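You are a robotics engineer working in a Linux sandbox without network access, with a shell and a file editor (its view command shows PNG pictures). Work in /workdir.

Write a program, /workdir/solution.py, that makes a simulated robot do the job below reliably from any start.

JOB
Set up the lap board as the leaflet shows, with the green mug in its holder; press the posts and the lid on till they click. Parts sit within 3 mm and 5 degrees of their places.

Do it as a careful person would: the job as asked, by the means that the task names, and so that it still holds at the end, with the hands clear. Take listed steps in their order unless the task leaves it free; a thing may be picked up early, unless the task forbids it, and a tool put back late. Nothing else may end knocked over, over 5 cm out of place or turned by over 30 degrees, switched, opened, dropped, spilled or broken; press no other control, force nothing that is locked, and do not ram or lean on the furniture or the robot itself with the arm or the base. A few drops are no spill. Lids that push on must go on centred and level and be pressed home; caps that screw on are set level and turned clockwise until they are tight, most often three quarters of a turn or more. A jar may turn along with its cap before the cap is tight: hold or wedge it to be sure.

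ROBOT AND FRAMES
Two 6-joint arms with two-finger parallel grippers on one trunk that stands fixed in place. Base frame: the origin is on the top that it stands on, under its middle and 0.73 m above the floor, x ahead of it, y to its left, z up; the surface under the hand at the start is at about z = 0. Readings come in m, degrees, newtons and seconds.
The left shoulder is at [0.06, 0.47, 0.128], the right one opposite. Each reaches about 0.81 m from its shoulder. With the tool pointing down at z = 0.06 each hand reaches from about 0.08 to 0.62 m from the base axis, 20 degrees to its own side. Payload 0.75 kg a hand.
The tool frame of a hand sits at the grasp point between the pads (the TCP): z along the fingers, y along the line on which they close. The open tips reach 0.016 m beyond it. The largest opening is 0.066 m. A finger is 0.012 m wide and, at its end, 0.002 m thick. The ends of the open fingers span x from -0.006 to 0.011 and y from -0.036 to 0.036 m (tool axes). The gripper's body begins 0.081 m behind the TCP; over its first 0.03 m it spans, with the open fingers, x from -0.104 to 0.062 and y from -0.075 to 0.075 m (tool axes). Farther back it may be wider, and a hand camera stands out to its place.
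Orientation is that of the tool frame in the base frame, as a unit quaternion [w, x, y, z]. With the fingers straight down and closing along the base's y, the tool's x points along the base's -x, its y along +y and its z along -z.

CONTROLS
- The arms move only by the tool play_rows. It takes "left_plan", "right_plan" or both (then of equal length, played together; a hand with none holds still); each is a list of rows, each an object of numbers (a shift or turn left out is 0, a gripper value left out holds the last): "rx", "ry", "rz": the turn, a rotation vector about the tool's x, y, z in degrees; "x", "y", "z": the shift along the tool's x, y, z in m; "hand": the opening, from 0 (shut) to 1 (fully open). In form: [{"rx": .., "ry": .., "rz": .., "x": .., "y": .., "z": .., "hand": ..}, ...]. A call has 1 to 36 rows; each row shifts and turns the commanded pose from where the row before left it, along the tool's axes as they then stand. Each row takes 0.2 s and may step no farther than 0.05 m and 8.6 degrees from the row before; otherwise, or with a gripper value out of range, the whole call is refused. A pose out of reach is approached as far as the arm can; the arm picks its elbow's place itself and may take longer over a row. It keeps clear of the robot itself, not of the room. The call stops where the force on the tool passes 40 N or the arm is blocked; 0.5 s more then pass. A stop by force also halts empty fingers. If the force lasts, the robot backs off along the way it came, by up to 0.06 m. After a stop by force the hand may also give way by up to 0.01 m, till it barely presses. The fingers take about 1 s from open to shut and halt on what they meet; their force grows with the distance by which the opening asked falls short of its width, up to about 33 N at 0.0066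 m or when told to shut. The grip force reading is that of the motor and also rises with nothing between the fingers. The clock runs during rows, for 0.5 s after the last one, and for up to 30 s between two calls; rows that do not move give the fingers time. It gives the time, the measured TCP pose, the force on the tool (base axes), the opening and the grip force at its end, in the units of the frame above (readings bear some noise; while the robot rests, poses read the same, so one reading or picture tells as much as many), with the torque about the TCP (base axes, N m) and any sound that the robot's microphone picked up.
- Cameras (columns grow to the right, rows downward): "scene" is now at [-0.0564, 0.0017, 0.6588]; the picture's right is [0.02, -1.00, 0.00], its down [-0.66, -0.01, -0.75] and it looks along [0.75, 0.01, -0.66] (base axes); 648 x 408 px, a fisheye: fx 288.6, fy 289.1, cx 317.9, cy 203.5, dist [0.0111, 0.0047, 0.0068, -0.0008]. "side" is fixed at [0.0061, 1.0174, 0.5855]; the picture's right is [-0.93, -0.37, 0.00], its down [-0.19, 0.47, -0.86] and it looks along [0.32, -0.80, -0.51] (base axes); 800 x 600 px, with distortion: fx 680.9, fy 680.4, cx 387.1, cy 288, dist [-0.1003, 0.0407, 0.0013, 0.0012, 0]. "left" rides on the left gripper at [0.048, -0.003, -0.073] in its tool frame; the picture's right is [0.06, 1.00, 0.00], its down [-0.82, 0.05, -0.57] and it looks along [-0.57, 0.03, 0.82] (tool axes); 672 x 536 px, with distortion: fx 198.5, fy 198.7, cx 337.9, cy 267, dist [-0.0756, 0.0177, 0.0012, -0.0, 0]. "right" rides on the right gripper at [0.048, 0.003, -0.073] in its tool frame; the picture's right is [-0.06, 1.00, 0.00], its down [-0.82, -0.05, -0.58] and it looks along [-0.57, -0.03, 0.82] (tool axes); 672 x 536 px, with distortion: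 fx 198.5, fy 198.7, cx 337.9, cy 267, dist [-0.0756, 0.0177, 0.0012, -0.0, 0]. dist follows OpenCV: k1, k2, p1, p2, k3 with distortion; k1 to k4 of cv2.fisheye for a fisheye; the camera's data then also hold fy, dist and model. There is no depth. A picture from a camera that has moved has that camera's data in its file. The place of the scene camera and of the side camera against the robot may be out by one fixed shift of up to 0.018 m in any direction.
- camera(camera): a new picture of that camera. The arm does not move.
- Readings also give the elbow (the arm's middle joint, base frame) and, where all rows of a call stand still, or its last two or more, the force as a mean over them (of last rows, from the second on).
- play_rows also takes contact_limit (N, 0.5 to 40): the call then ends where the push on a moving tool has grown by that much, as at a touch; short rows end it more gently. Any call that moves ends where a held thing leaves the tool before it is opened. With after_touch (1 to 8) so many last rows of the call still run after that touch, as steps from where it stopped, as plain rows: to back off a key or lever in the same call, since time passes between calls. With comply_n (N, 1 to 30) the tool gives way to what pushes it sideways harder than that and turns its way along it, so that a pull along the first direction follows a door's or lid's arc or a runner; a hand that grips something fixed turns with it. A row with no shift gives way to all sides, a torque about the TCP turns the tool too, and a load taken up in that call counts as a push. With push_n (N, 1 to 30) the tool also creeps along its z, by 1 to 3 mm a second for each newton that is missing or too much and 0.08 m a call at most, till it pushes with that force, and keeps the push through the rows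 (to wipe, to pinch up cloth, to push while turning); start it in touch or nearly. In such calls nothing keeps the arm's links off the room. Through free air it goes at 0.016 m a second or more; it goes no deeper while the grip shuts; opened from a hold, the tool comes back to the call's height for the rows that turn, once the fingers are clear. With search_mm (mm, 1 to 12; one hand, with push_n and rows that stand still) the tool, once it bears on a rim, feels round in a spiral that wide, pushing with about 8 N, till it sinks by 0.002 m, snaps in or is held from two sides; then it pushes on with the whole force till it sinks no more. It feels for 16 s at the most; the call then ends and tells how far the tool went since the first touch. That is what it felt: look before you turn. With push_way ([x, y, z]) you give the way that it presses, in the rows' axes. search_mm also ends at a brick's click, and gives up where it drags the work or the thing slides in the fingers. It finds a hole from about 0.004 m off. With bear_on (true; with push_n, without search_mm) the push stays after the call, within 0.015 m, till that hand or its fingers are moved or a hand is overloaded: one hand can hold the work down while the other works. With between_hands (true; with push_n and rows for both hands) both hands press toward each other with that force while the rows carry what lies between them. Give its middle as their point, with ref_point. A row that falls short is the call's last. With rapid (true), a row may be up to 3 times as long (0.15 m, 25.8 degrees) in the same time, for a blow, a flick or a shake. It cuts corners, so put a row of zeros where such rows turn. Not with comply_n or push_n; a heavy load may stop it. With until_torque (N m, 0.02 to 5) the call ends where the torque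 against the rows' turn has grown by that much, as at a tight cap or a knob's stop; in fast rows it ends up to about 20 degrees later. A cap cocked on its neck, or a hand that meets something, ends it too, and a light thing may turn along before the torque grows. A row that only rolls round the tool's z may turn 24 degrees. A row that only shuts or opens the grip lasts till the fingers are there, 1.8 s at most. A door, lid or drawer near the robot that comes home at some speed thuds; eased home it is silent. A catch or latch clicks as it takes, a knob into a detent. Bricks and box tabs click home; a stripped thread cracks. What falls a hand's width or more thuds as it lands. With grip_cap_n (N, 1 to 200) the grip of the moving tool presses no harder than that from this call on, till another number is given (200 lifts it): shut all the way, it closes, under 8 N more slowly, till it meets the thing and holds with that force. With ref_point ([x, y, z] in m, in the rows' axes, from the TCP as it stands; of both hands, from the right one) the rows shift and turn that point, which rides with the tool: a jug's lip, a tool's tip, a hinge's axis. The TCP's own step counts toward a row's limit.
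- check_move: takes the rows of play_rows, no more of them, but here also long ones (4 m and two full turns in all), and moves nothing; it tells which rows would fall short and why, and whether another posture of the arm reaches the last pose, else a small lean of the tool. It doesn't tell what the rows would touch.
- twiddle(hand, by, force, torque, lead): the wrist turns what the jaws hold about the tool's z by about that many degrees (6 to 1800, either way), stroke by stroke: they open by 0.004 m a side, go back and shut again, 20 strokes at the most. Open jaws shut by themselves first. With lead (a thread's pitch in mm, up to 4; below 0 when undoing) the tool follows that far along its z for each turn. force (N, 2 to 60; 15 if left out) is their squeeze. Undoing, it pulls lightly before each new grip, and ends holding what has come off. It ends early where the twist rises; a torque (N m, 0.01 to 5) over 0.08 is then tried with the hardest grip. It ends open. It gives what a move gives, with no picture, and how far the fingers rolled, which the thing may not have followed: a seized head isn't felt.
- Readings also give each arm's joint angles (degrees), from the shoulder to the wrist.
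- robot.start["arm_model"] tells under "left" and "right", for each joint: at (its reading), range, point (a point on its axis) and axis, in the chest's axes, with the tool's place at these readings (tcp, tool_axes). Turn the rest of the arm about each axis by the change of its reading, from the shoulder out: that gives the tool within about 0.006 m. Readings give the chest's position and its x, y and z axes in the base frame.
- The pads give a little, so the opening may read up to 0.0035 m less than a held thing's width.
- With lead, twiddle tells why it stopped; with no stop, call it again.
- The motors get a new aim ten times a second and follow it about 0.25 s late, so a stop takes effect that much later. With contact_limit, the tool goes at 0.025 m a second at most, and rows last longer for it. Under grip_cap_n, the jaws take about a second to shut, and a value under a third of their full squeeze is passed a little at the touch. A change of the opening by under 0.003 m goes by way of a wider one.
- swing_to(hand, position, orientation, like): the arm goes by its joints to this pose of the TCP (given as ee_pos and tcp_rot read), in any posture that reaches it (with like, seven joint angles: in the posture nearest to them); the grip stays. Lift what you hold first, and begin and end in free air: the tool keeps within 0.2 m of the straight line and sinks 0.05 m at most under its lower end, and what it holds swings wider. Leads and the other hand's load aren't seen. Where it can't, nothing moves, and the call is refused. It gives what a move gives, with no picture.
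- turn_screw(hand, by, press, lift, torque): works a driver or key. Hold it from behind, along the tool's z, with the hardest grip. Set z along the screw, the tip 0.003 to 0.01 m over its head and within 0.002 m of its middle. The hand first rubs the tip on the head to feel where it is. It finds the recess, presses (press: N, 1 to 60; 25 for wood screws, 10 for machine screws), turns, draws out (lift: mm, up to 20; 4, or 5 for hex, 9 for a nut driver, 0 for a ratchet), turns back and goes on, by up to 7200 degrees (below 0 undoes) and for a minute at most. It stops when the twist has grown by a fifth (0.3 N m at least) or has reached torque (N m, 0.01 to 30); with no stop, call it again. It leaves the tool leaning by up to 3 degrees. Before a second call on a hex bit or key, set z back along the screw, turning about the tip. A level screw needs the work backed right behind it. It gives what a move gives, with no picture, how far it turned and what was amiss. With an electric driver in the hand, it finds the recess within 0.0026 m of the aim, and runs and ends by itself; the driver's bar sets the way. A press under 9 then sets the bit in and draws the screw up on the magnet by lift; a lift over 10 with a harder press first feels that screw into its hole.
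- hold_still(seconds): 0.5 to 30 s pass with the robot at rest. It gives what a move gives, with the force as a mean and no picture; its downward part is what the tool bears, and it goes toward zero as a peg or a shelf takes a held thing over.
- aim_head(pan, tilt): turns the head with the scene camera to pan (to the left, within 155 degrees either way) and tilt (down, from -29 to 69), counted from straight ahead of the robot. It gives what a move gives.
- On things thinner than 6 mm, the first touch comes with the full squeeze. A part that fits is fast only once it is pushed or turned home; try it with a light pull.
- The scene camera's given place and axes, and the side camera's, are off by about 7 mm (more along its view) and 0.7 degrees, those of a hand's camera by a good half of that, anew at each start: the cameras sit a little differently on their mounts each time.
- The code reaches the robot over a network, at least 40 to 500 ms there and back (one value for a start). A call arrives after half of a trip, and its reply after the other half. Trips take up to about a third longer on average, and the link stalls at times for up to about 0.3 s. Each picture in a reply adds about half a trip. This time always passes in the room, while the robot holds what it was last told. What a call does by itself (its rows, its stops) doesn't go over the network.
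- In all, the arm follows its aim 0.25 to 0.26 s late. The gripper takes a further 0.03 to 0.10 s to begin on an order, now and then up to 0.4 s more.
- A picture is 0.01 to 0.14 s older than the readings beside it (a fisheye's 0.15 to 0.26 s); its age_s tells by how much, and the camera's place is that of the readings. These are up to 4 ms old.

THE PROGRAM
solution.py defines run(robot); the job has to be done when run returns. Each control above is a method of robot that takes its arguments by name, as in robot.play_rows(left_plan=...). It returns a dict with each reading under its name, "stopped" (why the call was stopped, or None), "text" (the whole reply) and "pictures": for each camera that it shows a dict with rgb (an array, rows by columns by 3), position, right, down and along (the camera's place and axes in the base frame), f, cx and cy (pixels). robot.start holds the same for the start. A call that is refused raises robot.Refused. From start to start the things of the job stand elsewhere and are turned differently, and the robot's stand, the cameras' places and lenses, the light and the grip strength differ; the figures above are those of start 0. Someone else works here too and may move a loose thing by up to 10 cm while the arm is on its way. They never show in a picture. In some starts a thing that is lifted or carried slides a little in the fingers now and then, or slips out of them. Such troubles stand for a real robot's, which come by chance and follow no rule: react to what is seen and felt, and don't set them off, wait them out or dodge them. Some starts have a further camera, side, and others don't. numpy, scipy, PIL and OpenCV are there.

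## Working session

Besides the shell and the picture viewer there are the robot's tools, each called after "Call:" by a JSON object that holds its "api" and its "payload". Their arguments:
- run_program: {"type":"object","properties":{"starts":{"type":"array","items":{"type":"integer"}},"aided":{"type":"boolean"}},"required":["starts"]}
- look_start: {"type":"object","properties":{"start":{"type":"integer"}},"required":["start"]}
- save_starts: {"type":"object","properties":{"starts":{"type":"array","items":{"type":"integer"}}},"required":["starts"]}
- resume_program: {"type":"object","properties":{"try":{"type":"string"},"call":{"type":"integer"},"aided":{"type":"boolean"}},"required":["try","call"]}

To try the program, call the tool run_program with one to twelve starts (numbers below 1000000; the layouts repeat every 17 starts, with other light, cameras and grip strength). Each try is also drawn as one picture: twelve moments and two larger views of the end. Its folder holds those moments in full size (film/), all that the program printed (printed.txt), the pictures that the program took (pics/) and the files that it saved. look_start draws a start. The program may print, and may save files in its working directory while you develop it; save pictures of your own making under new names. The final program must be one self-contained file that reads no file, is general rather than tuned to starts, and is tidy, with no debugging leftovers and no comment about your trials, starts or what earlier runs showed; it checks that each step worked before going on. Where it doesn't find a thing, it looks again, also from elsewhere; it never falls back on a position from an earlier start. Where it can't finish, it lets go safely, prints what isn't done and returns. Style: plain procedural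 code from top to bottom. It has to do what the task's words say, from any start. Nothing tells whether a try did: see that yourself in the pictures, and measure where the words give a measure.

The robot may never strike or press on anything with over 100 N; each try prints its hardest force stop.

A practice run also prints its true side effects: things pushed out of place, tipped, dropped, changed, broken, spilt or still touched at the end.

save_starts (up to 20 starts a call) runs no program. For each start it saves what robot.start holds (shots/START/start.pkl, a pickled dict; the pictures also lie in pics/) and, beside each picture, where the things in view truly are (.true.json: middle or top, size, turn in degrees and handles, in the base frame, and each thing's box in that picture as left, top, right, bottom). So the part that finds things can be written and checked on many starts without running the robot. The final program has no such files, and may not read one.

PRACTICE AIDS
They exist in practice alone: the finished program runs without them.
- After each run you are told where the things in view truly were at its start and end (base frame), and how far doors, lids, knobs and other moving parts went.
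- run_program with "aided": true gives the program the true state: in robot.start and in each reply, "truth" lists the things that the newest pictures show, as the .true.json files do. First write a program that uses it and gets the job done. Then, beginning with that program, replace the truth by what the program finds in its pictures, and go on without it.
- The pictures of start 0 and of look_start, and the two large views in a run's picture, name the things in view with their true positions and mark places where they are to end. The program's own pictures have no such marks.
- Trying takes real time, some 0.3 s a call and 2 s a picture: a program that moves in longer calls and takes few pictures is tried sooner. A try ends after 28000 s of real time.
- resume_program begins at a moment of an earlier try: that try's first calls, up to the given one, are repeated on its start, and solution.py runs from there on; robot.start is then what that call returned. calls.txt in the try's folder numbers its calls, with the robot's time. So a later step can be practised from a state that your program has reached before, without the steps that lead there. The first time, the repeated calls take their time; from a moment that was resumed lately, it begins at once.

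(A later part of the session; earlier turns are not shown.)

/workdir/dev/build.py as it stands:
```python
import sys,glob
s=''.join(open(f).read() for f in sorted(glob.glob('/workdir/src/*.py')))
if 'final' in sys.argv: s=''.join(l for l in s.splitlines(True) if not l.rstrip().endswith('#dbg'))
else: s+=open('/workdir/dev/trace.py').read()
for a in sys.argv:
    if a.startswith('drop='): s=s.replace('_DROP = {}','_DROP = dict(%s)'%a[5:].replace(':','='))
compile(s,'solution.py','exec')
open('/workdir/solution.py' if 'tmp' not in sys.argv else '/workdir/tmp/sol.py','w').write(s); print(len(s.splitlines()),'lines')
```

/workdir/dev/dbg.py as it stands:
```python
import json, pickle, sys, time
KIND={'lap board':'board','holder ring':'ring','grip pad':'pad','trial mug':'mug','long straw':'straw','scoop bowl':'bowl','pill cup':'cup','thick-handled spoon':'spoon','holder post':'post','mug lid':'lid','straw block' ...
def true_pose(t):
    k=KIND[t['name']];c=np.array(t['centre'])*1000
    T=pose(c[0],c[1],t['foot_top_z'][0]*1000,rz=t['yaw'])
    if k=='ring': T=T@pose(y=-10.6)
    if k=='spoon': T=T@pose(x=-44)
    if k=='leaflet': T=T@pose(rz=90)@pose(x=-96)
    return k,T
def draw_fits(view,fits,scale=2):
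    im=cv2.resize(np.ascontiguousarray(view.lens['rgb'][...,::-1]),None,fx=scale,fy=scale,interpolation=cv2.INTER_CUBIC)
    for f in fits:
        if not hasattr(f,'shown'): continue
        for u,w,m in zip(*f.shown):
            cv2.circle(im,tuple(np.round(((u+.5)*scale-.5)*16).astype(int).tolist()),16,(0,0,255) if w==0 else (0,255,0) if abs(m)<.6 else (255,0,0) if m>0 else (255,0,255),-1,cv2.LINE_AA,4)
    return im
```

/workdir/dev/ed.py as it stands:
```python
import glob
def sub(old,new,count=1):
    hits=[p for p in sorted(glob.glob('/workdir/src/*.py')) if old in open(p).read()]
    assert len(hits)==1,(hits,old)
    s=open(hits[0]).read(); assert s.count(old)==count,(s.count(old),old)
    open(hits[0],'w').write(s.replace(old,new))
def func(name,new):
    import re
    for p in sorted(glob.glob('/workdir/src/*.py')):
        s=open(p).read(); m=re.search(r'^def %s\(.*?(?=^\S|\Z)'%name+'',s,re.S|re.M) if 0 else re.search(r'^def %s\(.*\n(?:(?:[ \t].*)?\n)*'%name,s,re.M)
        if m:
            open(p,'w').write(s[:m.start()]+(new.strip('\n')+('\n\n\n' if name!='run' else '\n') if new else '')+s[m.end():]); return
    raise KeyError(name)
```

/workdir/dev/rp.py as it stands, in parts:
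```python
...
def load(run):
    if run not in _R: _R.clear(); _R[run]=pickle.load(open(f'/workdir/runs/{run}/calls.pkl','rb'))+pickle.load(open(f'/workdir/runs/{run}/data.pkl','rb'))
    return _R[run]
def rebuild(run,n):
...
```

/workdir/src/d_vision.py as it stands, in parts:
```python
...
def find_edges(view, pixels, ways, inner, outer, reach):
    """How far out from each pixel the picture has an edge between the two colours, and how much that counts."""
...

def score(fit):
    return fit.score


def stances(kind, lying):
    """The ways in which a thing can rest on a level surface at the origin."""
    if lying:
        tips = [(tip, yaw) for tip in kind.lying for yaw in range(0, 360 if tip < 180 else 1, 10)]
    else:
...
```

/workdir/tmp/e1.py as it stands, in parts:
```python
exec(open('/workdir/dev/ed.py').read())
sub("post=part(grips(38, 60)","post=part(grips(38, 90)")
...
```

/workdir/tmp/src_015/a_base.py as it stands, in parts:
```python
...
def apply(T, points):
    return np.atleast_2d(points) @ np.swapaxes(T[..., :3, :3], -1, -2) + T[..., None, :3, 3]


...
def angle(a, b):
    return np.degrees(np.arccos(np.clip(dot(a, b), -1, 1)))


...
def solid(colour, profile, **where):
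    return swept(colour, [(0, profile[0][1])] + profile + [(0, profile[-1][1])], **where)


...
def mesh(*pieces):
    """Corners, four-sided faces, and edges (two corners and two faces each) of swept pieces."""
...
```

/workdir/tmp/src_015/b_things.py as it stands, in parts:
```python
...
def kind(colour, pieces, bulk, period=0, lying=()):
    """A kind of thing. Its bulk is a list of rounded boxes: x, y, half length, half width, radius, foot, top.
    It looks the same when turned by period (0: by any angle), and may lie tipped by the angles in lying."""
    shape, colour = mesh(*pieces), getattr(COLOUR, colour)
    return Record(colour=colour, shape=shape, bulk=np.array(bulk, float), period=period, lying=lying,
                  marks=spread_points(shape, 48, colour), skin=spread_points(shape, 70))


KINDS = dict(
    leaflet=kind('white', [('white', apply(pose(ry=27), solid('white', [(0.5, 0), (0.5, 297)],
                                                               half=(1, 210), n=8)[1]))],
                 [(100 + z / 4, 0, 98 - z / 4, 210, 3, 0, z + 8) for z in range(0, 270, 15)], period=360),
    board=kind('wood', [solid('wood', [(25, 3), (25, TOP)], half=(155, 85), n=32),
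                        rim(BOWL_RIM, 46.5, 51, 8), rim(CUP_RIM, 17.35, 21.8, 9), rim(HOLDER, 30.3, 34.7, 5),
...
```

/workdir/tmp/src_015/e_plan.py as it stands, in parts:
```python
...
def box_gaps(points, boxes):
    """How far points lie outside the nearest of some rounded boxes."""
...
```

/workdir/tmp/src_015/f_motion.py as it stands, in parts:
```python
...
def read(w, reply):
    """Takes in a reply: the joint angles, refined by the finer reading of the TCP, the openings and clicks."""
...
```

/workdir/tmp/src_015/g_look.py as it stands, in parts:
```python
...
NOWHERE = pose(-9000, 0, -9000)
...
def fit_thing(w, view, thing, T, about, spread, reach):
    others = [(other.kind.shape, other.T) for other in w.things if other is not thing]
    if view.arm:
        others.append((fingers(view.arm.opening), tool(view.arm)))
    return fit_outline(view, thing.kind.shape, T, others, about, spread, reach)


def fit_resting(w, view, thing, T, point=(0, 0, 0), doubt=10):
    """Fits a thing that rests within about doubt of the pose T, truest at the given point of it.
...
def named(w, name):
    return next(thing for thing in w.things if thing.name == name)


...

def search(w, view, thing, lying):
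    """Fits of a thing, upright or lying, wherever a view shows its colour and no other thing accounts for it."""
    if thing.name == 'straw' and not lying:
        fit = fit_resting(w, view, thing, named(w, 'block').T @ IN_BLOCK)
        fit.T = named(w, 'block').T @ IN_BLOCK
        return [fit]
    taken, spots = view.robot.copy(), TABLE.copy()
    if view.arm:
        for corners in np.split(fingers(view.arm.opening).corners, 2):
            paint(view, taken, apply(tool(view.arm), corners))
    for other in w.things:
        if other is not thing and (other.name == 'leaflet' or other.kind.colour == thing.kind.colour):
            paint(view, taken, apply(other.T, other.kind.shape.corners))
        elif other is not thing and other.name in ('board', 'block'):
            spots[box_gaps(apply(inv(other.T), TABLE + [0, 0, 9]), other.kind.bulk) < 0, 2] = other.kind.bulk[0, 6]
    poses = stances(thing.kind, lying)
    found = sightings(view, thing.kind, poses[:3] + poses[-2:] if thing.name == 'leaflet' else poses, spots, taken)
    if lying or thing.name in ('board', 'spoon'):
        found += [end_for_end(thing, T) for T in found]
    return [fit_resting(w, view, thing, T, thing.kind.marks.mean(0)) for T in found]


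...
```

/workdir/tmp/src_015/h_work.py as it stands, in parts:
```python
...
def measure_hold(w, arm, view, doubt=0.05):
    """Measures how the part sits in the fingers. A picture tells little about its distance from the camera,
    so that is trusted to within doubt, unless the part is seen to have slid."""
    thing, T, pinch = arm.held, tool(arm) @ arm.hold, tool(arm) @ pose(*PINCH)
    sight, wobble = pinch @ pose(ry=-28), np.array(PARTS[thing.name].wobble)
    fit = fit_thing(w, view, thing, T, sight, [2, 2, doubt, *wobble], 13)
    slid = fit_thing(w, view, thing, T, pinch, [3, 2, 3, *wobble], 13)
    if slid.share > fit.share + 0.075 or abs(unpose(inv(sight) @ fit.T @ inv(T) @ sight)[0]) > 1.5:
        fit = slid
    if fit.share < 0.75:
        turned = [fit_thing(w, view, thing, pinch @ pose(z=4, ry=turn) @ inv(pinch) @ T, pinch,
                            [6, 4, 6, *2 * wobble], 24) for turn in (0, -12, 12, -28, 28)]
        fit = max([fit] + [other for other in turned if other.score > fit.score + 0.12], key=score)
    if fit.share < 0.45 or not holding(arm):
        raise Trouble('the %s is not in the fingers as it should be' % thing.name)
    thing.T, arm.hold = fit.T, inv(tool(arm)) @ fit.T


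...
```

View /workdir/tmp/a.png

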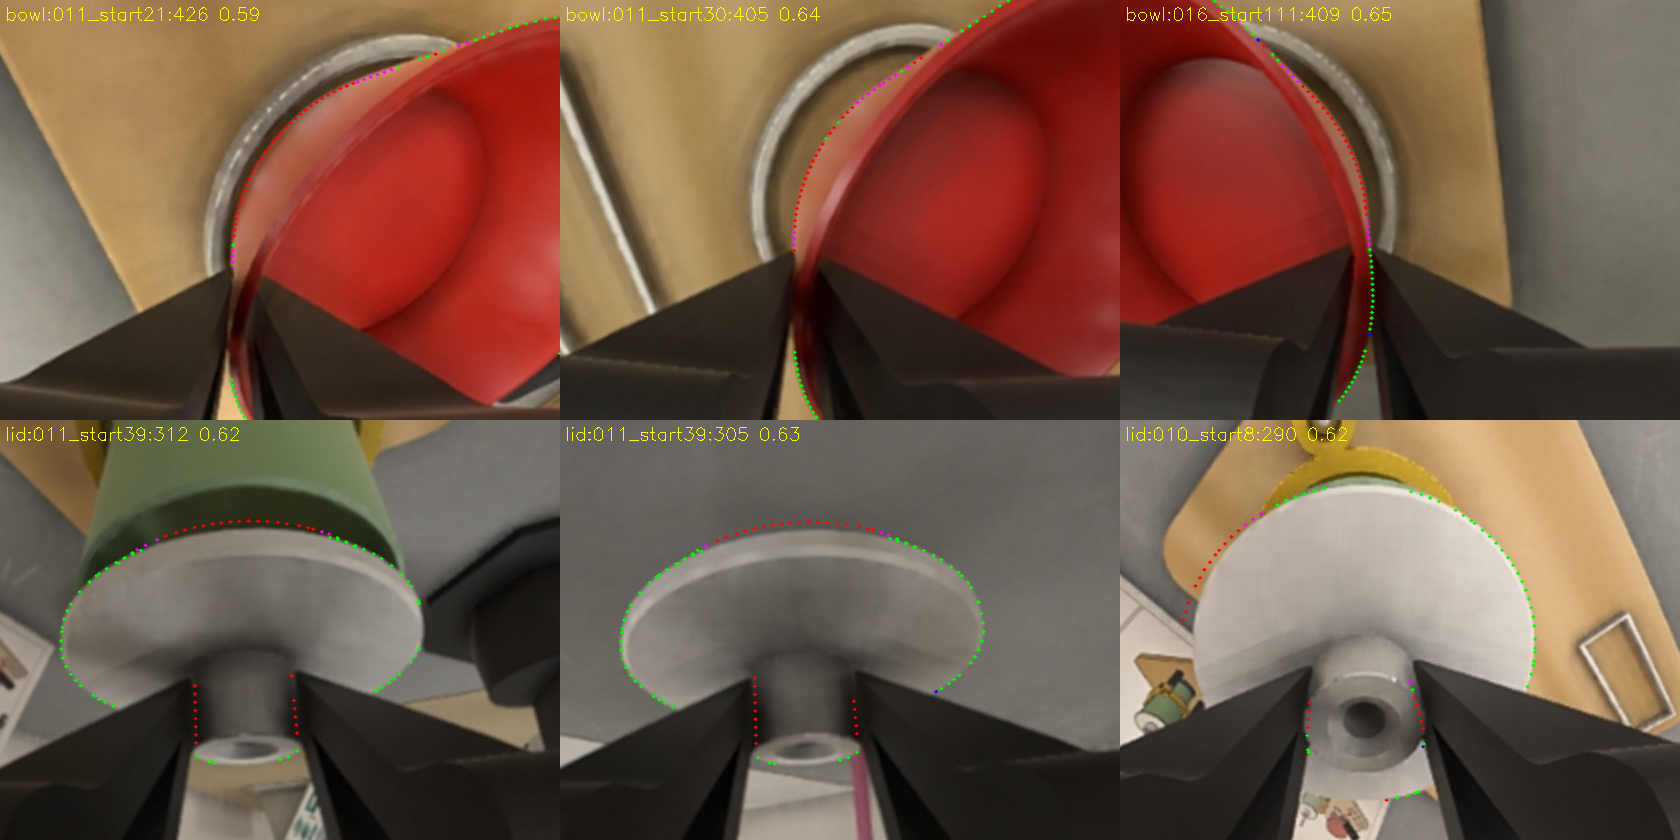

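```bash
cd /workdir && cat > dev/turned.py <<'EOF'
import re,sys,glob,numpy as np,itertools
for d in sorted(sum([glob.glob(f'/workdir/runs/{p}*') for p in sys.argv[1:]],[])):
    try: L=open(d+'/log.txt').read().splitlines()
    except: continue
    ms=[re.match(r'\[(\d+) \d+\]   fit (\w+) share (\S+) n (\d+) moved \[(.*?)\] ERR \[(.*?)\] yaw (\S+) tilt (\S+)/(\S+)',l) for l in L]
    for k,g in itertools.groupby([m for m in ms if m],key=lambda m:(m[1],m[2])):
        g=list(g)
        if len(g)==7 and k[1]!='board':
            sc=[float(m[3])*int(m[4])/(int(m[4])+8) for m in g]
            i=1 if float(g[1][3])>float(g[0][3])+.075 else 0; j=2+int(np.argmax(sc[2:]))
            f=lambda m:'%s n%s err %.1f tilt %s/%s'%(m[3],m[4],np.linalg.norm(np.array(m[6].split(),float)),m[8],m[9])
            if sc[j]-sc[i]>.04: print(d[-12:],k,'gain %.2f'%(sc[j]-sc[i]),f(g[i]),'->',f(g[j]))
EOF
python dev/turned.py 010 011 012 013 014 016
export OMP_NUM_THREADS=1 OPENBLAS_NUM_THREADS=1; cat > tmp/t36.py <<'EOF'
exec(open('dev/rp.py').read())
models={'old':solid('white', [(37, 0), (38, 7), (42.3, 7), (42.3, 10), (12, 10), (12, 31)])}
for r0,z in((33,7),(33,6),(35,6),(33,5),(35,5)): models[r0,z]=solid('white white white white white unseen white', [(r0, 0), (38, z), (42.3, z), (42.3, 10), (12, 10), (12, 31)])
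models['33,6,knob']=solid('white', [(33, 0), (38, 6), (42.3, 6), (42.3, 10), (12, 10), (12, 31)])
models={k:mesh(m) for k,m in models.items()}
R=[]
for run in ['011_start39','010_start22','010_start8','012_start36','011_start14','016_start111']:
    start,calls,moves,views=load(run)
    for v in views:
        fs=[f for f in v.get('fits',[]) if f[0]=='lid']
        if not fs or not v['arm']: continue
        w,arm,view,_=rebuild(run,v['n']); th=named(w,'lid'); r=[]
        name,T,about,spread,reach,fT,share=fs[0]
        for k,m in models.items():
            th.kind.shape=m; f=fit_thing(w,view,th,T,about,[3,3,3,4,4,1],reach)
            if f.count<20: break
            g=(view.shown[1]>0)&(abs(view.shown[2])<1.2); tr=[t for t in v['truth'] if t['name']=='mug lid']
            r.append((f.share,view.shown[2][g].std(),angle(f.T[:3,2],[0,0,1])-(tr[0]['tilt'] if tr else 0)))
        else:
            R.append(r)
            if r[0][0]<.85: print(run,v['n'],np.array(r)[:,0],np.array(r)[:,2].round(1))
R=np.array(R); print(list(models)); print(R.mean(0).T)
EOF
python tmp/t36.py
```

```text
/010_start22 ('288', 'lid') gain 0.06 0.58 n91 err 3.4 tilt 3.7/0 -> 0.63 n117 err 12.5 tilt 9.1/0
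/010_start22 ('609', 'bowl') gain 0.10 0.69 n108 err 3.5 tilt 0.7/1 -> 0.82 n76 err 7.7 tilt 2.3/1
s/010_start7 ('229', 'mug') gain 0.06 0.74 n109 err 5.2 tilt 0.3/0 -> 0.80 n109 err 5.3 tilt 0.3/0
/011_start16 ('391', 'bowl') gain 0.19 0.67 n125 err 6.9 tilt 0.3/0 -> 0.89 n87 err 4.3 tilt 2.0/0
/011_start21 ('158', 'post') gain 0.15 0.48 n64 err 3.3 tilt 0.2/0 -> 0.65 n65 err 11.5 tilt 28.0/0
/011_start21 ('161', 'post') gain 0.28 0.57 n68 err 16.9 tilt 4.9/28 -> 0.89 n63 err 3.9 tilt 28.3/28
/011_start21 ('167', 'post') gain 0.14 0.49 n64 err 4.2 tilt 0.2/0 -> 0.65 n65 err 12.1 tilt 28.4/0
/011_start21 ('170', 'post') gain 0.21 0.58 n67 err 16.5 tilt 4.9/28 -> 0.82 n63 err 3.7 tilt 28.4/28
/011_start21 ('411', 'bowl') gain 0.15 0.67 n119 err 4.2 tilt 0.4/0 -> 0.86 n79 err 8.1 tilt 1.8/0
/011_start29 ('228', 'ring') gain 0.14 0.74 n91 err 16.8 tilt 20.0/27 -> 0.90 n79 err 17.2 tilt 26.3/27
/011_start29 ('232', 'ring') gain 0.43 0.16 n130 err 15.2 tilt 3.4/19 -> 0.62 n135 err 19.7 tilt 18.3/19
/011_start29 ('239', 'ring') gain 0.14 0.59 n135 err 20.4 tilt 0.5/3 -> 0.75 n113 err 18.2 tilt 2.8/3
/011_start29 ('486', 'spoon') gain 0.05 0.73 n36 err 4.9 tilt 1.4/1 -> 0.77 n41 err 4.9 tilt 0.8/1
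/011_start30 ('405', 'bowl') gain 0.05 0.64 n123 err 2.1 tilt 0.4/0 -> 0.69 n125 err 2.1 tilt 0.6/0
/011_start39 ('136', 'post') gain 0.06 0.71 n70 err 5.0 tilt 0.7/1 -> 0.78 n71 err 4.7 tilt 0.5/1
/011_start39 ('279', 'mug') gain 0.05 0.72 n101 err 4.3 tilt 1.3/1 -> 0.77 n102 err 4.3 tilt 1.4/1
/011_start39 ('305', 'lid') gain 0.06 0.63 n98 err 5.5 tilt 0.2/0 -> 0.69 n110 err 5.4 tilt 0.2/0
/011_start51 ('103', 'post') gain 0.27 0.24 n56 err 106.9 tilt 2.2/90 -> 0.72 n16 err 97.2 tilt 22.0/90
/012_start35 ('67', 'pad') gain 0.78 0.17 n129 err 47.5 tilt 3.4/0 -> 1.00 n130 err 3.9 tilt 1.0/0
/012_start35 ('224', 'post') gain 0.06 0.44 n58 err 3.4 tilt 0.5/0 -> 0.51 n55 err 11.9 tilt 35.2/0
/012_start35 ('291', 'ring') gain 0.84 0.03 n158 err 50.1 tilt 0.6/0 -> 0.91 n175 err 1.8 tilt 0.3/0
/012_start36 ('66', 'pad') gain 0.79 0.16 n130 err 47.5 tilt 2.7/0 -> 1.00 n134 err 1.2 tilt 1.5/0
/012_start36 ('153', 'post') gain 0.06 0.25 n60 err 70.4 tilt 5.2/0 -> 0.31 n90 err 60.9 tilt 28.9/0
/012_start36 ('243', 'ring') gain 0.79 0.08 n181 err 53.4 tilt 1.7/0 -> 0.91 n166 err 19.3 tilt 0.4/0
/012_start37 ('66', 'pad') gain 0.88 0.07 n121 err 48.4 tilt 0.4/0 -> 1.00 n129 err 0.8 tilt 1.8/0
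/012_start37 ('130', 'post') gain 0.23 0.00 n62 err 68.5 tilt 1.2/0 -> 0.25 n73 err 62.8 tilt 8.3/0
/012_start37 ('260', 'ring') gain 0.80 0.08 n180 err 53.4 tilt 2.3/0 -> 0.92 n169 err 18.9 tilt 0.5/0
/012_start37 ('320', 'mug') gain 0.08 0.35 n121 err 47.8 tilt 2.3/0 -> 0.43 n123 err 37.4 tilt 1.5/0
/012_start37 ('385', 'lid') gain 0.80 0.14 n84 err 51.4 tilt 0.4/0 -> 1.00 n109 err 2.2 tilt 1.0/0
/012_start37 ('443', 'straw') gain 0.05 0.56 n129 err 72.5 tilt 2.0/0 -> 0.61 n132 err 68.6 tilt 2.8/0
/012_start37 ('510', 'cup') gain 0.59 0.35 n126 err 51.0 tilt 15.1/0 -> 0.99 n105 err 1.9 tilt 1.2/0
/012_start37 ('569', 'bowl') gain 0.94 0.00 n125 err 51.0 tilt 0.1/0 -> 0.99 n146 err 1.8 tilt 0.8/0
/012_start37 ('627', 'spoon') gain 0.11 0.15 n37 err 49.4 tilt 1.8/0 -> 0.28 n39 err 39.2 tilt 2.2/0
/012_start51 ('70', 'pad') gain 0.79 0.16 n133 err 46.8 tilt 0.7/0 -> 1.00 n135 err 2.6 tilt 2.2/0
/012_start51 ('125', 'post') gain 0.19 0.34 n60 err 66.6 tilt 3.3/0 -> 0.72 n17 err 60.9 tilt 22.3/0
/012_start51 ('148', 'post') gain 0.16 0.39 n59 err 69.9 tilt 4.0/0 -> 0.73 n18 err 63.4 tilt 23.6/0
/012_start51 ('268', 'ring') gain 0.72 0.10 n167 err 48.7 tilt 2.9/0 -> 0.86 n141 err 5.2 tilt 0.5/0
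/013_start35 ('146', 'post') gain 0.13 0.12 n69 err 97.2 tilt 2.9/0 -> 0.26 n90 err 89.1 tilt 21.9/0
/013_start40 ('111', 'post') gain 0.25 0.16 n56 err 109.2 tilt 3.2/90 -> 0.47 n37 err 105.6 tilt 26.4/90
/013_start41 ('159', 'post') gain 0.11 0.04 n66 err 109.9 tilt 2.4/90 -> 0.16 n90 err 101.6 tilt 19.5/90
/013_start43 ('144', 'post') gain 0.14 0.06 n68 err 110.8 tilt 1.4/90 -> 0.21 n109 err 106.8 tilt 80.4/90
/013_start51 ('103', 'post') gain 0.54 0.02 n56 err 116.8 tilt 0.4/90 -> 0.83 n16 err 110.5 tilt 22.4/90
/013_start51 ('157', 'post') gain 0.13 0.35 n62 err 70.4 tilt 4.8/0 -> 0.49 n69 err 58.9 tilt 4.3/0
/013_start51 ('303', 'mug') gain 0.22 0.04 n119 err 107.9 tilt 0.5/83 -> 0.28 n90 err 94.5 tilt 32.7/83
/014_start35 ('133', 'post') gain 0.10 0.01 n68 err 100.5 tilt 0.5/0 -> 0.12 n104 err 97.0 tilt 36.3/0
/014_start35 ('509', 'spoon') gain 0.05 0.55 n23 err 4.4 tilt 0.5/0 -> 0.61 n24 err 4.9 tilt 0.9/0
/014_start40 ('208', 'post') gain 0.53 0.02 n58 err 109.6 tilt 0.9/90 -> 0.77 n20 err 106.8 tilt 27.4/90
/014_start40 ('336', 'lid') gain 0.86 0.08 n95 err 50.2 tilt 0.6/0 -> 1.00 n118 err 9.0 tilt 1.0/0
/014_start44 ('322', 'straw') gain 0.25 0.00 n137 err 123.4 tilt 0.5/90 -> 0.26 n184 err 115.0 tilt 3.1/90
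/014_start45 ('173', 'post') gain 0.14 0.26 n59 err 114.9 tilt 5.8/90 -> 0.41 n66 err 107.5 tilt 6.6/90
/014_start45 ('505', 'cup') gain 0.71 0.18 n119 err 50.5 tilt 13.1/0 -> 0.94 n106 err 0.8 tilt 1.1/0
016_start103 ('171', 'post') gain 0.24 0.42 n57 err 3.1 tilt 0.4/0 -> 0.69 n62 err 5.7 tilt 13.2/0
016_start103 ('197', 'post') gain 0.13 0.43 n60 err 4.4 tilt 1.0/11 -> 0.58 n55 err 9.9 tilt 23.6/11
016_start103 ('219', 'post') gain 0.56 0.32 n62 err 14.2 tilt 5.3/72 -> 0.93 n82 err 3.9 tilt 70.7/72
011_start39 301 [0.74 0.82 0.79 0.79 0.71 0.71 0.93] [0.4 0.3 0.4 0.3 1.  1.7 0.7]
011_start39 305 [0.68 0.81 0.74 0.77 0.79 0.73 0.88] [0.3 0.4 1.3 1.4 2.3 2.3 1.4]
011_start39 308 [0.61 0.89 0.77 0.79 0.77 0.76 0.88] [0.4 0.5 1.2 1.2 2.1 2.  1.1]
011_start39 312 [0.62 0.89 0.77 0.75 0.75 0.76 0.86] [0.2 0.3 1.3 1.4 2.2 2.3 1.3]
011_start39 347 [0.75 0.69 0.69 0.71 0.7  0.69 0.78] [0.3 0.2 0.9 0.9 1.4 1.4 1. ]
010_start22 284 [0.68 0.94 0.9  0.85 0.8  0.8  0.9 ] [0.5 0.5 1.2 1.4 2.3 2.3 1.3]
010_start22 288 [0.59 0.76 0.78 0.75 0.73 0.81 0.86] [3.5 0.7 1.5 1.6 2.4 2.5 1.6]
010_start22 291 [0.6  0.86 0.88 0.82 0.69 0.75 0.85] [-2.6  0.2 -0.8 -0.9 -1.7 -1.7 -0.8]
010_start22 294 [0.64 0.88 0.77 0.85 0.68 0.74 0.87] [ 0.6  0.2 -0.8 -0.9 -1.7 -1.8 -0.8]
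010_start8 290 [0.85 0.7  0.82 0.82 0.7  0.7  0.85] [0.1 0.  0.1 0.1 0.5 0.5 0.1]
010_start8 294 [0.84 0.73 0.7  0.7  0.68 0.68 0.86] [0.4 0.3 0.6 0.6 0.3 0.3 0.4]
012_start36 324 [0.57 0.54 0.39 0.53 0.44 0.42 0.3 ] [4.  0.5 2.7 1.1 1.5 2.  0.8]
012_start36 349 [0.5  0.76 0.62 0.69 0.81 0.73 0.37] [2.1 2.3 1.1 1.2 2.2 2.2 5.7]
012_start36 353 [0.81 0.66 0.5  0.52 0.58 0.58 0.86] [2.6 1.9 3.5 3.4 2.8 2.8 2.2]
012_start36 395 [0.7  0.74 0.62 0.72 0.66 0.64 0.58] [0.9 1.1 0.5 0.7 0.6 0.9 0.3]
012_start36 423 [0.67 0.77 0.64 0.74 0.65 0.56 0.71] [1.  0.5 0.5 1.  0.9 0.3 2.8]
016_start111 292 [0.85 0.76 0.75 0.75 0.73 0.73 0.85] [0.1 0.2 0.2 0.2 0.2 0.2 0.1]
016_start111 295 [0.82 0.7  0.69 0.69 0.68 0.68 0.84] [0.5 0.4 0.3 0.3 0.2 0.2 0.5]
016_start111 299 [0.83 0.7  0.73 0.73 0.69 0.69 0.82] [-0.4 -0.5 -0.3 -0.3 -0.3 -0.3 -0.3]
['old', (33, 7), (33, 6), (35, 6), (33, 5), (35, 5), '33,6,knob']
[[0.87 0.87 0.85 0.85 0.84 0.84 0.9 ]
 [0.23 0.26 0.26 0.27 0.26 0.26 0.22]
 [0.75 0.89 0.97 1.   1.12 1.14 0.88]]
```

```bash
cd /workdir && export OMP_NUM_THREADS=1 OPENBLAS_NUM_THREADS=1; python - <<'EOF'
s=open('tmp/t36.py').read()
a=s.index('for r0,z in'); b=s.index('models={k:mesh')
s=s[:a]+"for r0,z in((33,7),(31,7),(35,7),(33,6.6)): models[r0,z]=solid('white', [(r0, 0), (38, z), (42.3, z), (42.3, 10), (12, 10), (12, 31)])\n"+s[b:]
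open('tmp/t36.py','w').write(s)
EOF
python tmp/t36.py; grep "^\[\(21[5-9]\|22[0-9]\|23[0-2]\) " runs/011_start29/log.txt | cut -c1-190
```

```text
011_start39 301 [0.74 0.94 0.93 0.92 0.93] [0.4 0.4 0.4 0.3 0.2]
011_start39 305 [0.68 0.87 0.85 0.87 0.88] [0.3 0.3 0.3 0.4 0.7]
011_start39 308 [0.61 0.87 0.85 0.87 0.87] [0.4 0.4 0.4 0.5 0.7]
011_start39 312 [0.62 0.85 0.85 0.86 0.87] [0.2 0.3 0.3 0.4 0.7]
011_start39 347 [0.75 0.76 0.83 0.78 0.79] [0.3 0.4 0.4 0.2 0.5]
010_start22 284 [0.68 0.93 0.94 0.91 0.93] [0.5 0.5 0.5 0.5 0.6]
010_start22 288 [0.59 0.86 0.83 0.84 0.84] [3.5 0.6 0.5 0.5 0.9]
010_start22 291 [0.6  0.84 0.84 0.86 0.84] [-2.6  0.2  0.2  0.3 -0.1]
010_start22 294 [0.64 0.84 0.84 0.85 0.86] [ 0.6  0.2  0.2  0.4 -0.1]
010_start8 290 [0.85 0.85 0.85 0.85 0.84] [0.1 0.1 0.1 0.1 0.1]
010_start8 294 [0.84 0.84 0.84 0.84 0.84] [0.4 0.4 0.4 0.4 0.3]
012_start36 324 [0.57 0.5  0.56 0.52 0.58] [4.  0.6 0.2 2.1 0.4]
012_start36 349 [0.5  0.75 0.57 0.69 0.54] [2.1 2.2 2.6 2.5 3. ]
012_start36 353 [0.81 0.79 0.79 0.84 0.84] [2.6 2.6 2.6 3.2 2. ]
012_start36 395 [0.7  0.89 0.59 0.6  0.61] [0.9 0.9 0.9 1.  0.4]
012_start36 423 [0.67 0.68 0.76 0.59 0.72] [1.  0.3 0.4 2.9 0.4]
016_start111 292 [0.85 0.85 0.85 0.85 0.86] [0.1 0.1 0.1 0.1 0.1]
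016_start111 295 [0.82 0.82 0.82 0.82 0.83] [0.5 0.5 0.5 0.5 0.6]
016_start111 299 [0.83 0.83 0.83 0.83 0.82] [-0.4 -0.4 -0.4 -0.4 -0.3]
['old', (33, 7), (31, 7), (35, 7), (33, 6.6)]
[[0.87 0.91 0.91 0.91 0.91]
 [0.23 0.21 0.2  0.23 0.21]
 [0.75 0.66 0.67 0.77 0.68]]
[215 345] LOOK right v215
[215 345]   search ring (False,) share 0.89 [158. 400.   0.   0.   0.  34.] n 71 ERR [ 3.4 18.9  0. ] yaw -1.9 tilt 0.0/0 z [0.0, 0.016] 0.3s
[215 345] PARK right
[216 350]     move r 15 at [ 259.5 -467.4  362. ] miss [-0.2  1.2  0.5] [ 0.51 -0.25  0.11 -0.18 -0.25 -0.12] F [0.9 1.1 2. ] open 65.8
[216 350]    plan left ring cost 12.1 tilt 25 [-18. -39.   8.]
[216 350] PICK left ring
[216 350] APPROACH left ring
[217 350]    fingers (30,) -> 29.7 0.1
[217 350]    plan left ring cost 12.1 tilt 25 [-18. -39.   8.]
[218 357]     move l 26 at [165.7 358.9  56.9] miss [ 0.6  0.9 -1.1] [-0.02  0.37 -0.07  0.31 -0.11 -0.5 ] F [0.  0.1 1.2] open 29.7
[220 358] LOOK left v220
[220 358]   fit ring share 0.93 n 138 moved [-0.8 -2.3  0.8  0.   0.1  1.4] ERR [ 1.4 16.3  0.9] yaw -0.6 tilt 0.1/0 z [0.0, 0.016]
[221 360]     move l 4 at [163.4 356.5  27.5] miss [-0.9  0.7 -0.5] [-0.01  0.18  0.04  0.09  0.12 -0.02] F [-0.2  0.5  0.9] open 29.7
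[221 360]    settle 0 miss [-0.9  0.7 -0.5] [ 0.2  0.3 -0.1] bias [-0.18  0.06  0.05  0.16  0.02 -0.1 ]
[222 361]     move l 3 at [164.1 356.    7.8] miss [-0.1  0.2 -0.2] [ 0.07  0.21 -0.08  0.    0.14  0.17] F [ 1.4 -0.8  4.3] open 29.8
[224 362] LOOK left v224
[224 362]   fit ring share 0.85 n 158 moved [ 0.1  0.1  0.8  0.   0.1 -0. ] ERR [ 1.6 16.4  0.9] yaw -0.6 tilt 0.1/0 z [0.0, 0.016]
[224 362]    settle 0 miss [-0.2  0.1 -1. ] [ 0.   0.2 -0.1] bias [-0.16  0.14  0.02  0.16  0.06 -0.04]
[225 364]    fingers (0,) -> 8.7 27.5
[226 366]     move l 8 at [162.9 353.3  51.6] miss [-0.8 -1.8 -5.4] [-0.13  0.84  0.62 -0.64 -1.49  0.04] F [ -0.6  -7.4 -26.4] open 11.9
[228 367] LOOK left v228
[228 367]   fit ring share 0.74 n 91 moved [-0.   0.3 -0.2 -5.8 13.2 14.4] ERR [ 1.1 16.7  0.9] yaw 0.1 tilt 20.0/27 z [-0.002, 0.077]
[228 367]   fit ring share 0.68 n 94 moved [ -1.1   0.8  -4.1 -11.    7.8   8.5] ERR [ 0.3 16.4  6.3] yaw 0.2 tilt 15.8/27 z [-0.002, 0.077]
[228 367]   fit ring share 0.90 n 79 moved [  0.1  -1.   -1.2 -15.   18.5  12. ] ERR [ 2.7 16.2 -5.2] yaw 0.6 tilt 26.3/27 z [-0.002, 0.077]
[228 367]   fit ring share 0.51 n 100 moved [-11.   -1.1  -2.7  -2.4  20.   19.3] ERR [ 2.6 18.  10.7] yaw -13.8 tilt 11.8/27 z [-0.002, 0.077]
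[228 367]   fit ring share 0.88 n 81 moved [  1.   -0.8  -1.4 -13.6   6.7  13.4] ERR [ 2.8 16.1 -5.3] yaw 0.7 tilt 26.4/27 z [-0.002, 0.077]
[228 367]   fit ring share 0.19 n 126 moved [ 4.1  0.4 -0.4  8.9  5.2 -3.5] ERR [-0.7 17.4 19.9] yaw 7.4 tilt 24.8/27 z [-0.002, 0.077]
[228 367]   fit ring share 0.89 n 81 moved [  2.   -0.5  -1.4 -11.7  -9.2  15.2] ERR [ 2.8 16.1 -5.3] yaw 0.7 tilt 26.4/27 z [-0.002, 0.077]
[228 367] PLACE left board
[230 378]     move l 40 at [411.9 100.7 131.6] miss [2.5 2.7 4.1] [ 0.28 -0.52 -0.2   0.65  0.06  0.  ] F [ 0.2  0.9 -0.3] open 7.4
[232 379] LOOK left v232
[232 379]   fit ring share 0.16 n 130 moved [ 1.1  1.4 -0.  -1.2  2.8 -2.4] ERR [-14.   -5.9  -1.2] yaw 7.0 tilt 3.4/19 z [0.104, 0.157]
[232 379]   fit ring share 0.15 n 125 moved [ 0.3  1.2 -0.9  0.8  4.7 -0.9] ERR [-14.3  -3.2  -0.3] yaw 4.7 tilt 4.5/19 z [0.104, 0.157]
[232 379]   fit ring share 0.62 n 135 moved [  3.9  -0.    7.7  12.9  10.9 -10. ] ERR [-18.2  -6.9   2.7] yaw -0.5 tilt 18.3/19 z [0.104, 0.157]
[232 379]   fit ring share 0.33 n 127 moved [ 0.2  5.1 -2.5  3.  18.1 -7.7] ERR [-10.7  -6.9   1.3] yaw 7.9 tilt 9.5/19 z [0.104, 0.157]
[232 379]   fit ring share 0.54 n 122 moved [ 3.5  3.1 -0.1  7.9 -0.6 -9.1] ERR [-14.2  -2.8   3.7] yaw 1.5 tilt 15.5/19 z [0.104, 0.157]
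[232 379]   fit ring share 0.17 n 121 moved [-2.4  1.6 -4.2  1.6 13.5 -9.9] ERR [ -9.7 -16.3   6.9] yaw 18.8 tilt 12.4/19 z [0.104, 0.157]
[232 379]   fit ring share 0.19 n 84 moved [ -9.3  -5.3   0.6 -14.4 -10.6   0.6] ERR [-14.5 -18.9  -5.9] yaw 14.0 tilt 22.1/19 z [0.104, 0.157]
[232 379]   fit board share 0.98 n 49 moved [ 0.6  0.7 -1.  -0.   0.1 -0.2] ERR [ 1.5 -2.5  0.2] yaw -0.1 tilt 0.1/0 z [0.0, 0.028]
```

```bash
cd /workdir && export OMP_NUM_THREADS=1 OPENBLAS_NUM_THREADS=1; python - <<'EOF'
exec(open('dev/ed.py').read())
sub("[(37, 0), (38, 7), (42.3, 7)","[(33, 0), (38, 7), (42.3, 7)")
sub("""def score(fit):
    return fit.score
""","""def score(fit):
    return fit.score


def beats(fit, other, margin):
    \"\"\"Tells whether a fit is clearly better than another, and not just because less of its outline shows.\"\"\"
    return fit.share > other.share + margin and fit.share * fit.count > other.share * other.count
""")
sub("if slid.share > fit.share + 0.075 or","if beats(slid, fit, 0.075) or")
sub("if other.score > fit.score + 0.12]","if beats(other, fit, 0.14)]")
EOF
cat > tmp/t37.py <<'EOF'
import pickle,sys,glob,numpy as np,re
np.set_printoptions(suppress=True,precision=1,linewidth=200)
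for d in sorted(sum([glob.glob(f'/workdir/runs/{p}*') for p in sys.argv[1:]],[])):
    try: moves,views=pickle.load(open(d+'/data.pkl','rb'))
    except: continue
    last=views[-1]['truth']; P=[t['centre'][:2] for t in last if t['name']=='holder post']
    if len(P)<3: continue
    c=np.mean(P,0)*1000; o={}
    for v in views:
        g={t['name']:np.array(t['centre'])*1000 for t in v['truth']}; held=[a['held'] for a in v['arms']]
        m=g.get('trial mug')
        if m is None or abs(m[2]-92)>3 or np.linalg.norm(m[:2]-c)>8: continue
        l=g.get('mug lid',np.zeros(3))
        o['held' if 'mug' in held else 'lidded' if abs(l[2]-163)<1.5 else 'free']=m[:2]-c
    s=g.get('long straw',np.zeros(3))[:2]-c
    print(d[-12:],*['%s %s %.1f'%(k,x,np.linalg.norm(x)) for k,x in o.items()],'straw',s,'%.1f'%np.linalg.norm(s), '%.1f'%np.linalg.norm(s-o.get('lidded',0)))
EOF
python tmp/t37.py 010 011 014 016; python - <<'EOF'
import pickle
moves,views=pickle.load(open('/workdir/runs/016_start111/data.pkl','rb'))
for t in views[-1]['truth']:
    if t['name'] in('long straw','trial mug','mug lid'): print(t)
EOF
```

```text
/010_start10 held [ 0. -1.] 1.0 free [-1. -1.] 1.4 lidded [ 0. -0.] 0.0 straw [ 0. -0.] 0.0 0.0
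/010_start18 held [-0.3  1.3] 1.4 free [-0.3  0.3] 0.5 lidded [0.7 1.3] 1.5 straw [1.7 1.3] 2.1 1.0
/010_start19 held [-1.7 -2.3] 2.9 free [-0.7 -1.3] 1.5 lidded [-0.7 -1.3] 1.5 straw [-0.7 -2.3] 2.4 1.0
/010_start22 held [-1.   0.3] 1.1 free [-1.   0.3] 1.1 lidded [-0.   1.3] 1.3 straw [1.  2.3] 2.5 1.4
s/010_start3 held [ 0.3 -2. ] 2.0 free [ 0.3 -1. ] 1.1 lidded [ 0.3 -2. ] 2.0 straw [ 1.3 -2. ] 2.4 1.0
s/010_start6 held [0.  0.3] 0.3 free [ 0.  -0.7] 0.7 lidded [-1.  -0.7] 1.2 straw [-1.   0.3] 1.1 1.0
s/010_start7 held [-0.3  0. ] 0.3 free [-0.3  0. ] 0.3 lidded [-0.3  1. ] 1.1 straw [-0.3  1. ] 1.1 0.0
s/010_start8 held [ 0.3 -0.3] 0.5 free [-0.7 -1.3] 1.5 lidded [ 0.3 -0.3] 0.5 straw [ 0.3 -0.3] 0.5 0.0
/011_start11 held [-1.  -0.7] 1.2 free [-1.  -1.7] 1.9 lidded [-1.  -1.7] 1.9 straw [ 0.  -1.7] 1.7 1.0
/011_start14 held [0.  0.3] 0.3 free [ 1.  -0.7] 1.2 lidded [1.  0.3] 1.1 straw [1.  0.3] 1.1 0.0
/011_start15 held [ 0. -1.] 1.0 free [ 0. -1.] 1.0 lidded [ 1. -0.] 1.0 straw [ 2. -0.] 2.0 1.0
/011_start16 held [-1.  -0.7] 1.2 free [-1.  -0.7] 1.2 lidded [ 0.  -0.7] 0.7 straw [0.  0.3] 0.3 1.0
/011_start21 held [-0.7 -2.3] 2.4 free [ 0.3 -0.3] 0.5 lidded [ 0.3 -0.3] 0.5 straw [-0.7  0.7] 0.9 1.4
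/011_start26 held [ 0.7 -0.3] 0.7 free [-0.3 -0.3] 0.5 lidded [-1.3 -0.3] 1.4 straw [-0.3  0.7] 0.7 1.4
/011_start29 held [-1.  -0.7] 1.2 free [ 0.  -0.7] 0.7 lidded [-1.  -0.7] 1.2 straw [-2.  -0.7] 2.1 1.0
/011_start30 held [ 1.  -0.7] 1.2 free [ 1.  -0.7] 1.2 lidded [-1.  -0.7] 1.2 straw [-2.  -0.7] 2.1 1.0
/011_start39 held [0.  1.7] 1.7 free [1.  1.7] 1.9 lidded [0.  0.7] 0.7 straw [0.  1.7] 1.7 1.0
/011_start51 straw [  52.7 -450.3] 453.4 453.4
/014_start35 held [-0.7 -1.3] 1.5 free [ 0.3 -1.3] 1.4 lidded [ 1.3 -0.3] 1.4 straw [2.3 0.7] 2.4 1.4
/014_start40 held [-1.  -0.7] 1.2 free [-1.  -0.7] 1.2 lidded [ 0.  -1.7] 1.7 straw [-105.  -346.7] 362.2 360.6
/014_start43 held [-0.3 -0.7] 0.7 free [-0.3 -1.7] 1.7 lidded [0.7 0.3] 0.7 straw [ 0.7 -0.7] 0.9 1.0
/014_start44 held [ 0. -1.] 1.0 free [ 0. -2.] 2.0 lidded [ 1. -1.] 1.4 straw [ 300. -353.] 463.3 461.8
/014_start45 held [ 0.  -0.7] 0.7 free [ 0.  -0.7] 0.7 lidded [ 0.  -0.7] 0.7 straw [-1.  -0.7] 1.2 1.0
016_start103 held [-0.7 -1.7] 1.8 free [-0.7 -1.7] 1.8 lidded [ 0.3 -0.7] 0.7 straw [-0.7 -1.7] 1.8 1.4
016_start109 held [-1.  0.] 1.0 free [-0.  0.] 0.0 lidded [-1.  0.] 1.0 straw [-1.  1.] 1.4 1.0
016_start111 held [-0.3 -1.3] 1.4 free [-0.3 -1.3] 1.4 lidded [ 0.7 -1.3] 1.5 straw [ 0.7 -2.3] 2.4 1.0
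{'name': 'trial mug', 'centre': [0.376, -0.017, 0.092], 'size': [0.082, 0.081, 0.125], 'yaw': -147.0, 'tilt': 0, 'foot_top_z': [0.029, 0.154]}
{'name': 'long straw', 'centre': [0.376, -0.018, 0.128], 'size': [0.008, 0.008, 0.19], 'yaw': -65.0, 'tilt': 1, 'foot_top_z': [0.033, 0.223]}
{'name': 'mug lid', 'centre': [0.376, -0.017, 0.163], 'size': [0.085, 0.085, 0.031], 'yaw': -95.0, 'tilt': 0, 'foot_top_z': [0.147, 0.178]}
```

```bash
cd /workdir && export OMP_NUM_THREADS=1 OPENBLAS_NUM_THREADS=1; cat > tmp/t38.py <<'EOF'
# best false candidates for a fourth post / second spoon in scene views, old and new edge finder
exec(open('dev/rp.py').read())
import re
new=find_edges
s=open('tmp/src_015/d_vision.py').read(); exec(re.search(r'^def find_edges.*?(?=^def )',s,re.S|re.M).group(0)); old=find_edges
for run in sys.argv[1:]:
    start,calls,moves,views=load(run)
    ns=[v['n'] for v in views if not v['arm']]
    for n in (ns[2],ns[5]):
        w,arm,view,v=rebuild(run,n); r=[]
        for name,lying in(('post',False),('post',True),('spoon',False)):
            th=Record(name=name,kind=KINDS[name],T=NOWHERE,on=None,goal=NOWHERE)
            for find_edges in(old,new):
                f=max(search(w,view,th,lying),key=score,default=Record(share=0,count=0)); r.append('%.2f/%d'%(f.share,f.count))
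            r.append('|')
        print(run,n,*r,flush=True)
EOF
(python tmp/t38.py $(ls runs | grep -E "^011") > tmp/o1.txt & python tmp/t38.py $(ls runs | grep -E "^01[46]") > tmp/o2.txt; wait); cat tmp/o1.txt tmp/o2.txt
```

```text
011_start11 51 1.00/30 1.00/30 | 1.00/29 1.00/29 | 1.00/72 1.00/72 |
011_start11 153 0.20/19 0.30/20 | 1.00/18 1.00/18 | 0.37/53 0.35/60 |
011_start14 51 1.00/30 1.00/30 | 0.98/29 0.98/29 | 1.00/65 1.00/65 |
011_start14 159 0.22/22 0.35/17 | 0.00/0 0.00/0 | 0.02/31 0.02/31 |
011_start15 51 0.99/29 0.99/29 | 0.99/31 0.99/31 | 1.00/69 1.00/69 |
011_start15 152 0.24/17 0.44/18 | 1.00/18 1.00/18 | 1.00/19 1.00/19 |
011_start16 51 1.00/30 1.00/30 | 0.78/37 0.82/35 | 0.99/66 0.99/66 |
011_start16 149 0.12/17 0.33/15 | 0.93/14 0.93/14 | 1.00/19 1.00/19 |
011_start21 51 1.00/30 1.00/30 | 1.00/31 1.00/31 | 1.00/66 1.00/66 |
011_start21 142 0.24/25 0.39/18 | 0.93/15 0.93/15 | 1.00/17 1.00/17 |
011_start26 51 1.00/30 1.00/30 | 1.00/28 1.00/28 | 1.00/48 1.00/48 |
011_start26 156 0.17/18 0.22/18 | 1.00/13 1.00/13 | 1.00/17 1.00/17 |
011_start29 51 0.99/28 0.99/28 | 1.00/27 1.00/27 | 1.00/70 1.00/70 |
011_start29 145 0.11/18 0.22/18 | 0.92/13 0.92/13 | 1.00/19 1.00/19 |
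011_start30 51 1.00/30 1.00/30 | 0.98/29 0.98/29 | 1.00/68 1.00/68 |
011_start30 159 0.25/29 0.50/18 | 0.68/13 0.69/13 | 1.00/20 1.00/20 |
011_start39 51 0.99/28 0.99/28 | 0.99/25 0.96/31 | 1.00/74 1.00/74 |
011_start39 149 0.35/13 0.40/20 | 0.00/0 0.00/0 | 0.34/39 0.34/39 |
011_start51 51 1.00/30 1.00/30 | 0.98/34 0.98/34 | 0.98/65 0.98/65 |
011_start51 145 0.27/20 0.29/17 | 1.00/36 1.00/36 | 0.32/50 0.35/55 |
014_start35 51 1.00/29 1.00/29 | 0.82/29 0.80/34 | 0.92/40 0.92/40 |
014_start35 140 0.36/30 0.36/30 | 1.00/38 1.00/38 | 0.28/67 0.27/65 |
014_start40 51 0.99/28 0.99/28 | 0.99/27 0.99/27 | 1.00/68 1.00/68 |
014_start40 157 0.66/12 0.66/12 | 0.88/20 0.88/20 | 0.95/21 0.95/21 |
014_start43 51 1.00/29 1.00/29 | 0.99/29 0.99/29 | 1.00/48 1.00/48 |
014_start43 163 0.18/17 0.35/17 | 0.92/13 0.92/13 | 1.00/16 1.00/16 |
014_start44 51 1.00/29 1.00/29 | 0.99/29 0.99/29 | 1.00/67 1.00/67 |
014_start44 157 0.31/12 0.42/12 | 0.44/20 0.44/20 | 0.34/32 0.30/34 |
014_start45 51 1.00/29 1.00/29 | 0.99/29 0.99/29 | 1.00/71 1.00/71 |
014_start45 155 0.31/16 0.47/17 | 1.00/12 1.00/12 | 1.00/17 1.00/17 |
016_start103 51 1.00/28 1.00/28 | 0.75/37 0.78/31 | 1.00/31 1.00/31 |
016_start103 155 0.25/16 0.40/15 | 0.92/13 0.92/13 | 1.00/19 1.00/19 |
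016_start109 51 1.00/30 1.00/31 | 0.76/37 0.76/37 | 1.00/67 1.00/67 |
016_start109 172 0.25/30 0.32/19 | 0.97/16 0.97/16 | 0.95/20 0.95/20 |
016_start111 51 1.00/29 1.00/29 | 0.98/29 0.98/29 | 1.00/48 1.00/48 |
016_start111 158 0.29/17 0.41/17 | 0.92/14 0.92/14 | 1.00/18 1.00/18 |
```

```bash
cd /workdir && export OMP_NUM_THREADS=1 OPENBLAS_NUM_THREADS=1; python - <<'EOF'
exec(open('dev/ed.py').read())
sub("""    return [fit_resting(w, view, thing, T, thing.kind.marks.mean(0)) for T in found]
""","""    fits = [fit_resting(w, view, thing, T, thing.kind.marks.mean(0)) for T in found]
    return [fit for fit in fits if not any(mistaken(thing, fit.T, other) for other in w.things if other is not thing)]
""")
sub("""def search(w, view, thing, lying):
""",'''def mistaken(thing, T, other):
    """Tells whether a thing at the pose T would lie largely inside another one of its colour."""
    gaps = box_gaps(apply(inv(other.T) @ T, thing.kind.marks), other.kind.bulk)
    return other.kind.colour == thing.kind.colour and np.median(gaps) < 2


def search(w, view, thing, lying):
''')
EOF
sed -i 's/for n in (ns\[2\],ns\[5\])/for n in (ns[5],)/; s/for find_edges in(old,new)/for find_edges in(new,)/' tmp/t38.py
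(python tmp/t38.py $(ls runs | grep -E "^011") > tmp/o1.txt & python tmp/t38.py $(ls runs | grep -E "^01[46]") > tmp/o2.txt; wait); cat tmp/o1.txt tmp/o2.txt
cat > dev/an.py <<'EOF'
# anomalies per run: repeated picks/seats, troubles, weak held fits, high forces
import re,sys,glob,numpy as np,collections,subprocess
for d in sorted(sum([glob.glob(f'/workdir/runs/{p}*') for p in sys.argv[1:]],[])):
    L=open(d+'/log.txt').read().splitlines(); C=collections.Counter(); cur=''; notes=[]; F=(0,0,''); long=[]
    for l in L:
        n=(re.match(r'\[(\d+)',l) or [0,0])[1]
        m=re.search(r'\] PICK (\w+) (\w+)',l)
        if m: cur=m[2]; C['pick',cur]+=1
        if '] SEAT' in l: C['seat',cur]+=1
        if ' plan ' in l: C['plan',cur]+=1
        for k in('RELAY','HUNT','IS_FAST','LET_GO','REFUSED','Traceback','thud','INJECTED'):
            if k in l: notes.append('%s@%s'%(k,n))
        m=re.search(r'TROUBLE (\w+) (.*)',l)
        if m and (not notes or m[2][:40] not in notes[-1]): notes.append('[%s]@%s'%(m[2][:60],n))
        m=re.search(r' move .* F \[(.*?)\]',l)
        if m: F=max(F,(round(float(np.linalg.norm(np.array(m[1].split(),float)))),n,cur))
        m=re.search(r'settle (\d+)',l)
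        if m and int(m[1])>=9: notes.append('settle%s@%s'%(m[1],n))
    ex=['%s %s x%d'%(*k,v) for k,v in C.items() if v>(3 if k[1]=='post' else 1)]
    print(subprocess.run(['python','/workdir/dev/score.py',d.split('/')[-1]],capture_output=True,text=True).stdout.strip().split(' spoon [')[0],'F',F); 
    if ex or notes: print('      ',', '.join(ex),*notes)
EOF
python dev/an.py 016; python dev/build.py
```

```text
011_start11 153 0.30/20 | 0.79/7 | 0.35/60 |
011_start14 159 0.35/17 | 0.00/0 | 0.02/31 |
011_start15 152 0.44/18 | 1.00/18 | 1.00/19 |
011_start16 149 0.33/15 | 0.93/14 | 1.00/19 |
011_start21 142 0.39/18 | 0.93/15 | 1.00/17 |
011_start26 156 0.22/18 | 1.00/13 | 1.00/17 |
011_start29 145 0.22/18 | 0.92/13 | 1.00/19 |
011_start30 159 0.50/18 | 0.69/13 | 1.00/20 |
011_start39 149 0.40/20 | 0.00/0 | 0.34/39 |
011_start51 145 0.29/17 | 0.40/30 | 0.35/55 |
014_start35 140 0.36/30 | 1.00/38 | 0.27/65 |
014_start40 157 0.66/12 | 0.88/20 | 0.95/21 |
014_start43 163 0.35/17 | 0.92/13 | 1.00/16 |
014_start44 157 0.42/12 | 0.44/20 | 0.30/34 |
014_start45 155 0.47/17 | 1.00/12 | 1.00/17 |
016_start103 155 0.40/15 | 0.92/13 | 1.00/19 |
016_start109 172 0.32/19 | 0.97/16 | 0.95/20 |
016_start111 158 0.41/17 | 0.92/14 | 1.00/18 |
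016_start103 pad 0.8 mug 0.7 straw 1.8 bowl 0.7 cup 1.6 spoon 1.8 lid 0.7 posts(3) 0.5 F (10, '147', 'post')
       seat post x5, pick spoon x2, plan spoon x2, seat spoon x2 IS_FAST@192 IS_FAST@214 [the spoon is not in the fingers as it should be]@485
016_start109 pad 1.0 mug 1.1 straw 1.4 bowl 1.6 cup 0.8 spoon 0.1 lid 1.1 posts(3) 0.4 F (11, '313', 'mug')
       pick pad x2, plan pad x3, seat pad x2 [stopped in row 3 (right hand): the held thing left the tool;]@75 HUNT@83 settle9@198
016_start111 pad 0.5 mug 1.5 straw 2.5 bowl 0.5 cup 1.7 spoon 0.6 lid 1.5 posts(3) 0.5 F (10, '284', 'lid')
1554 lines
```

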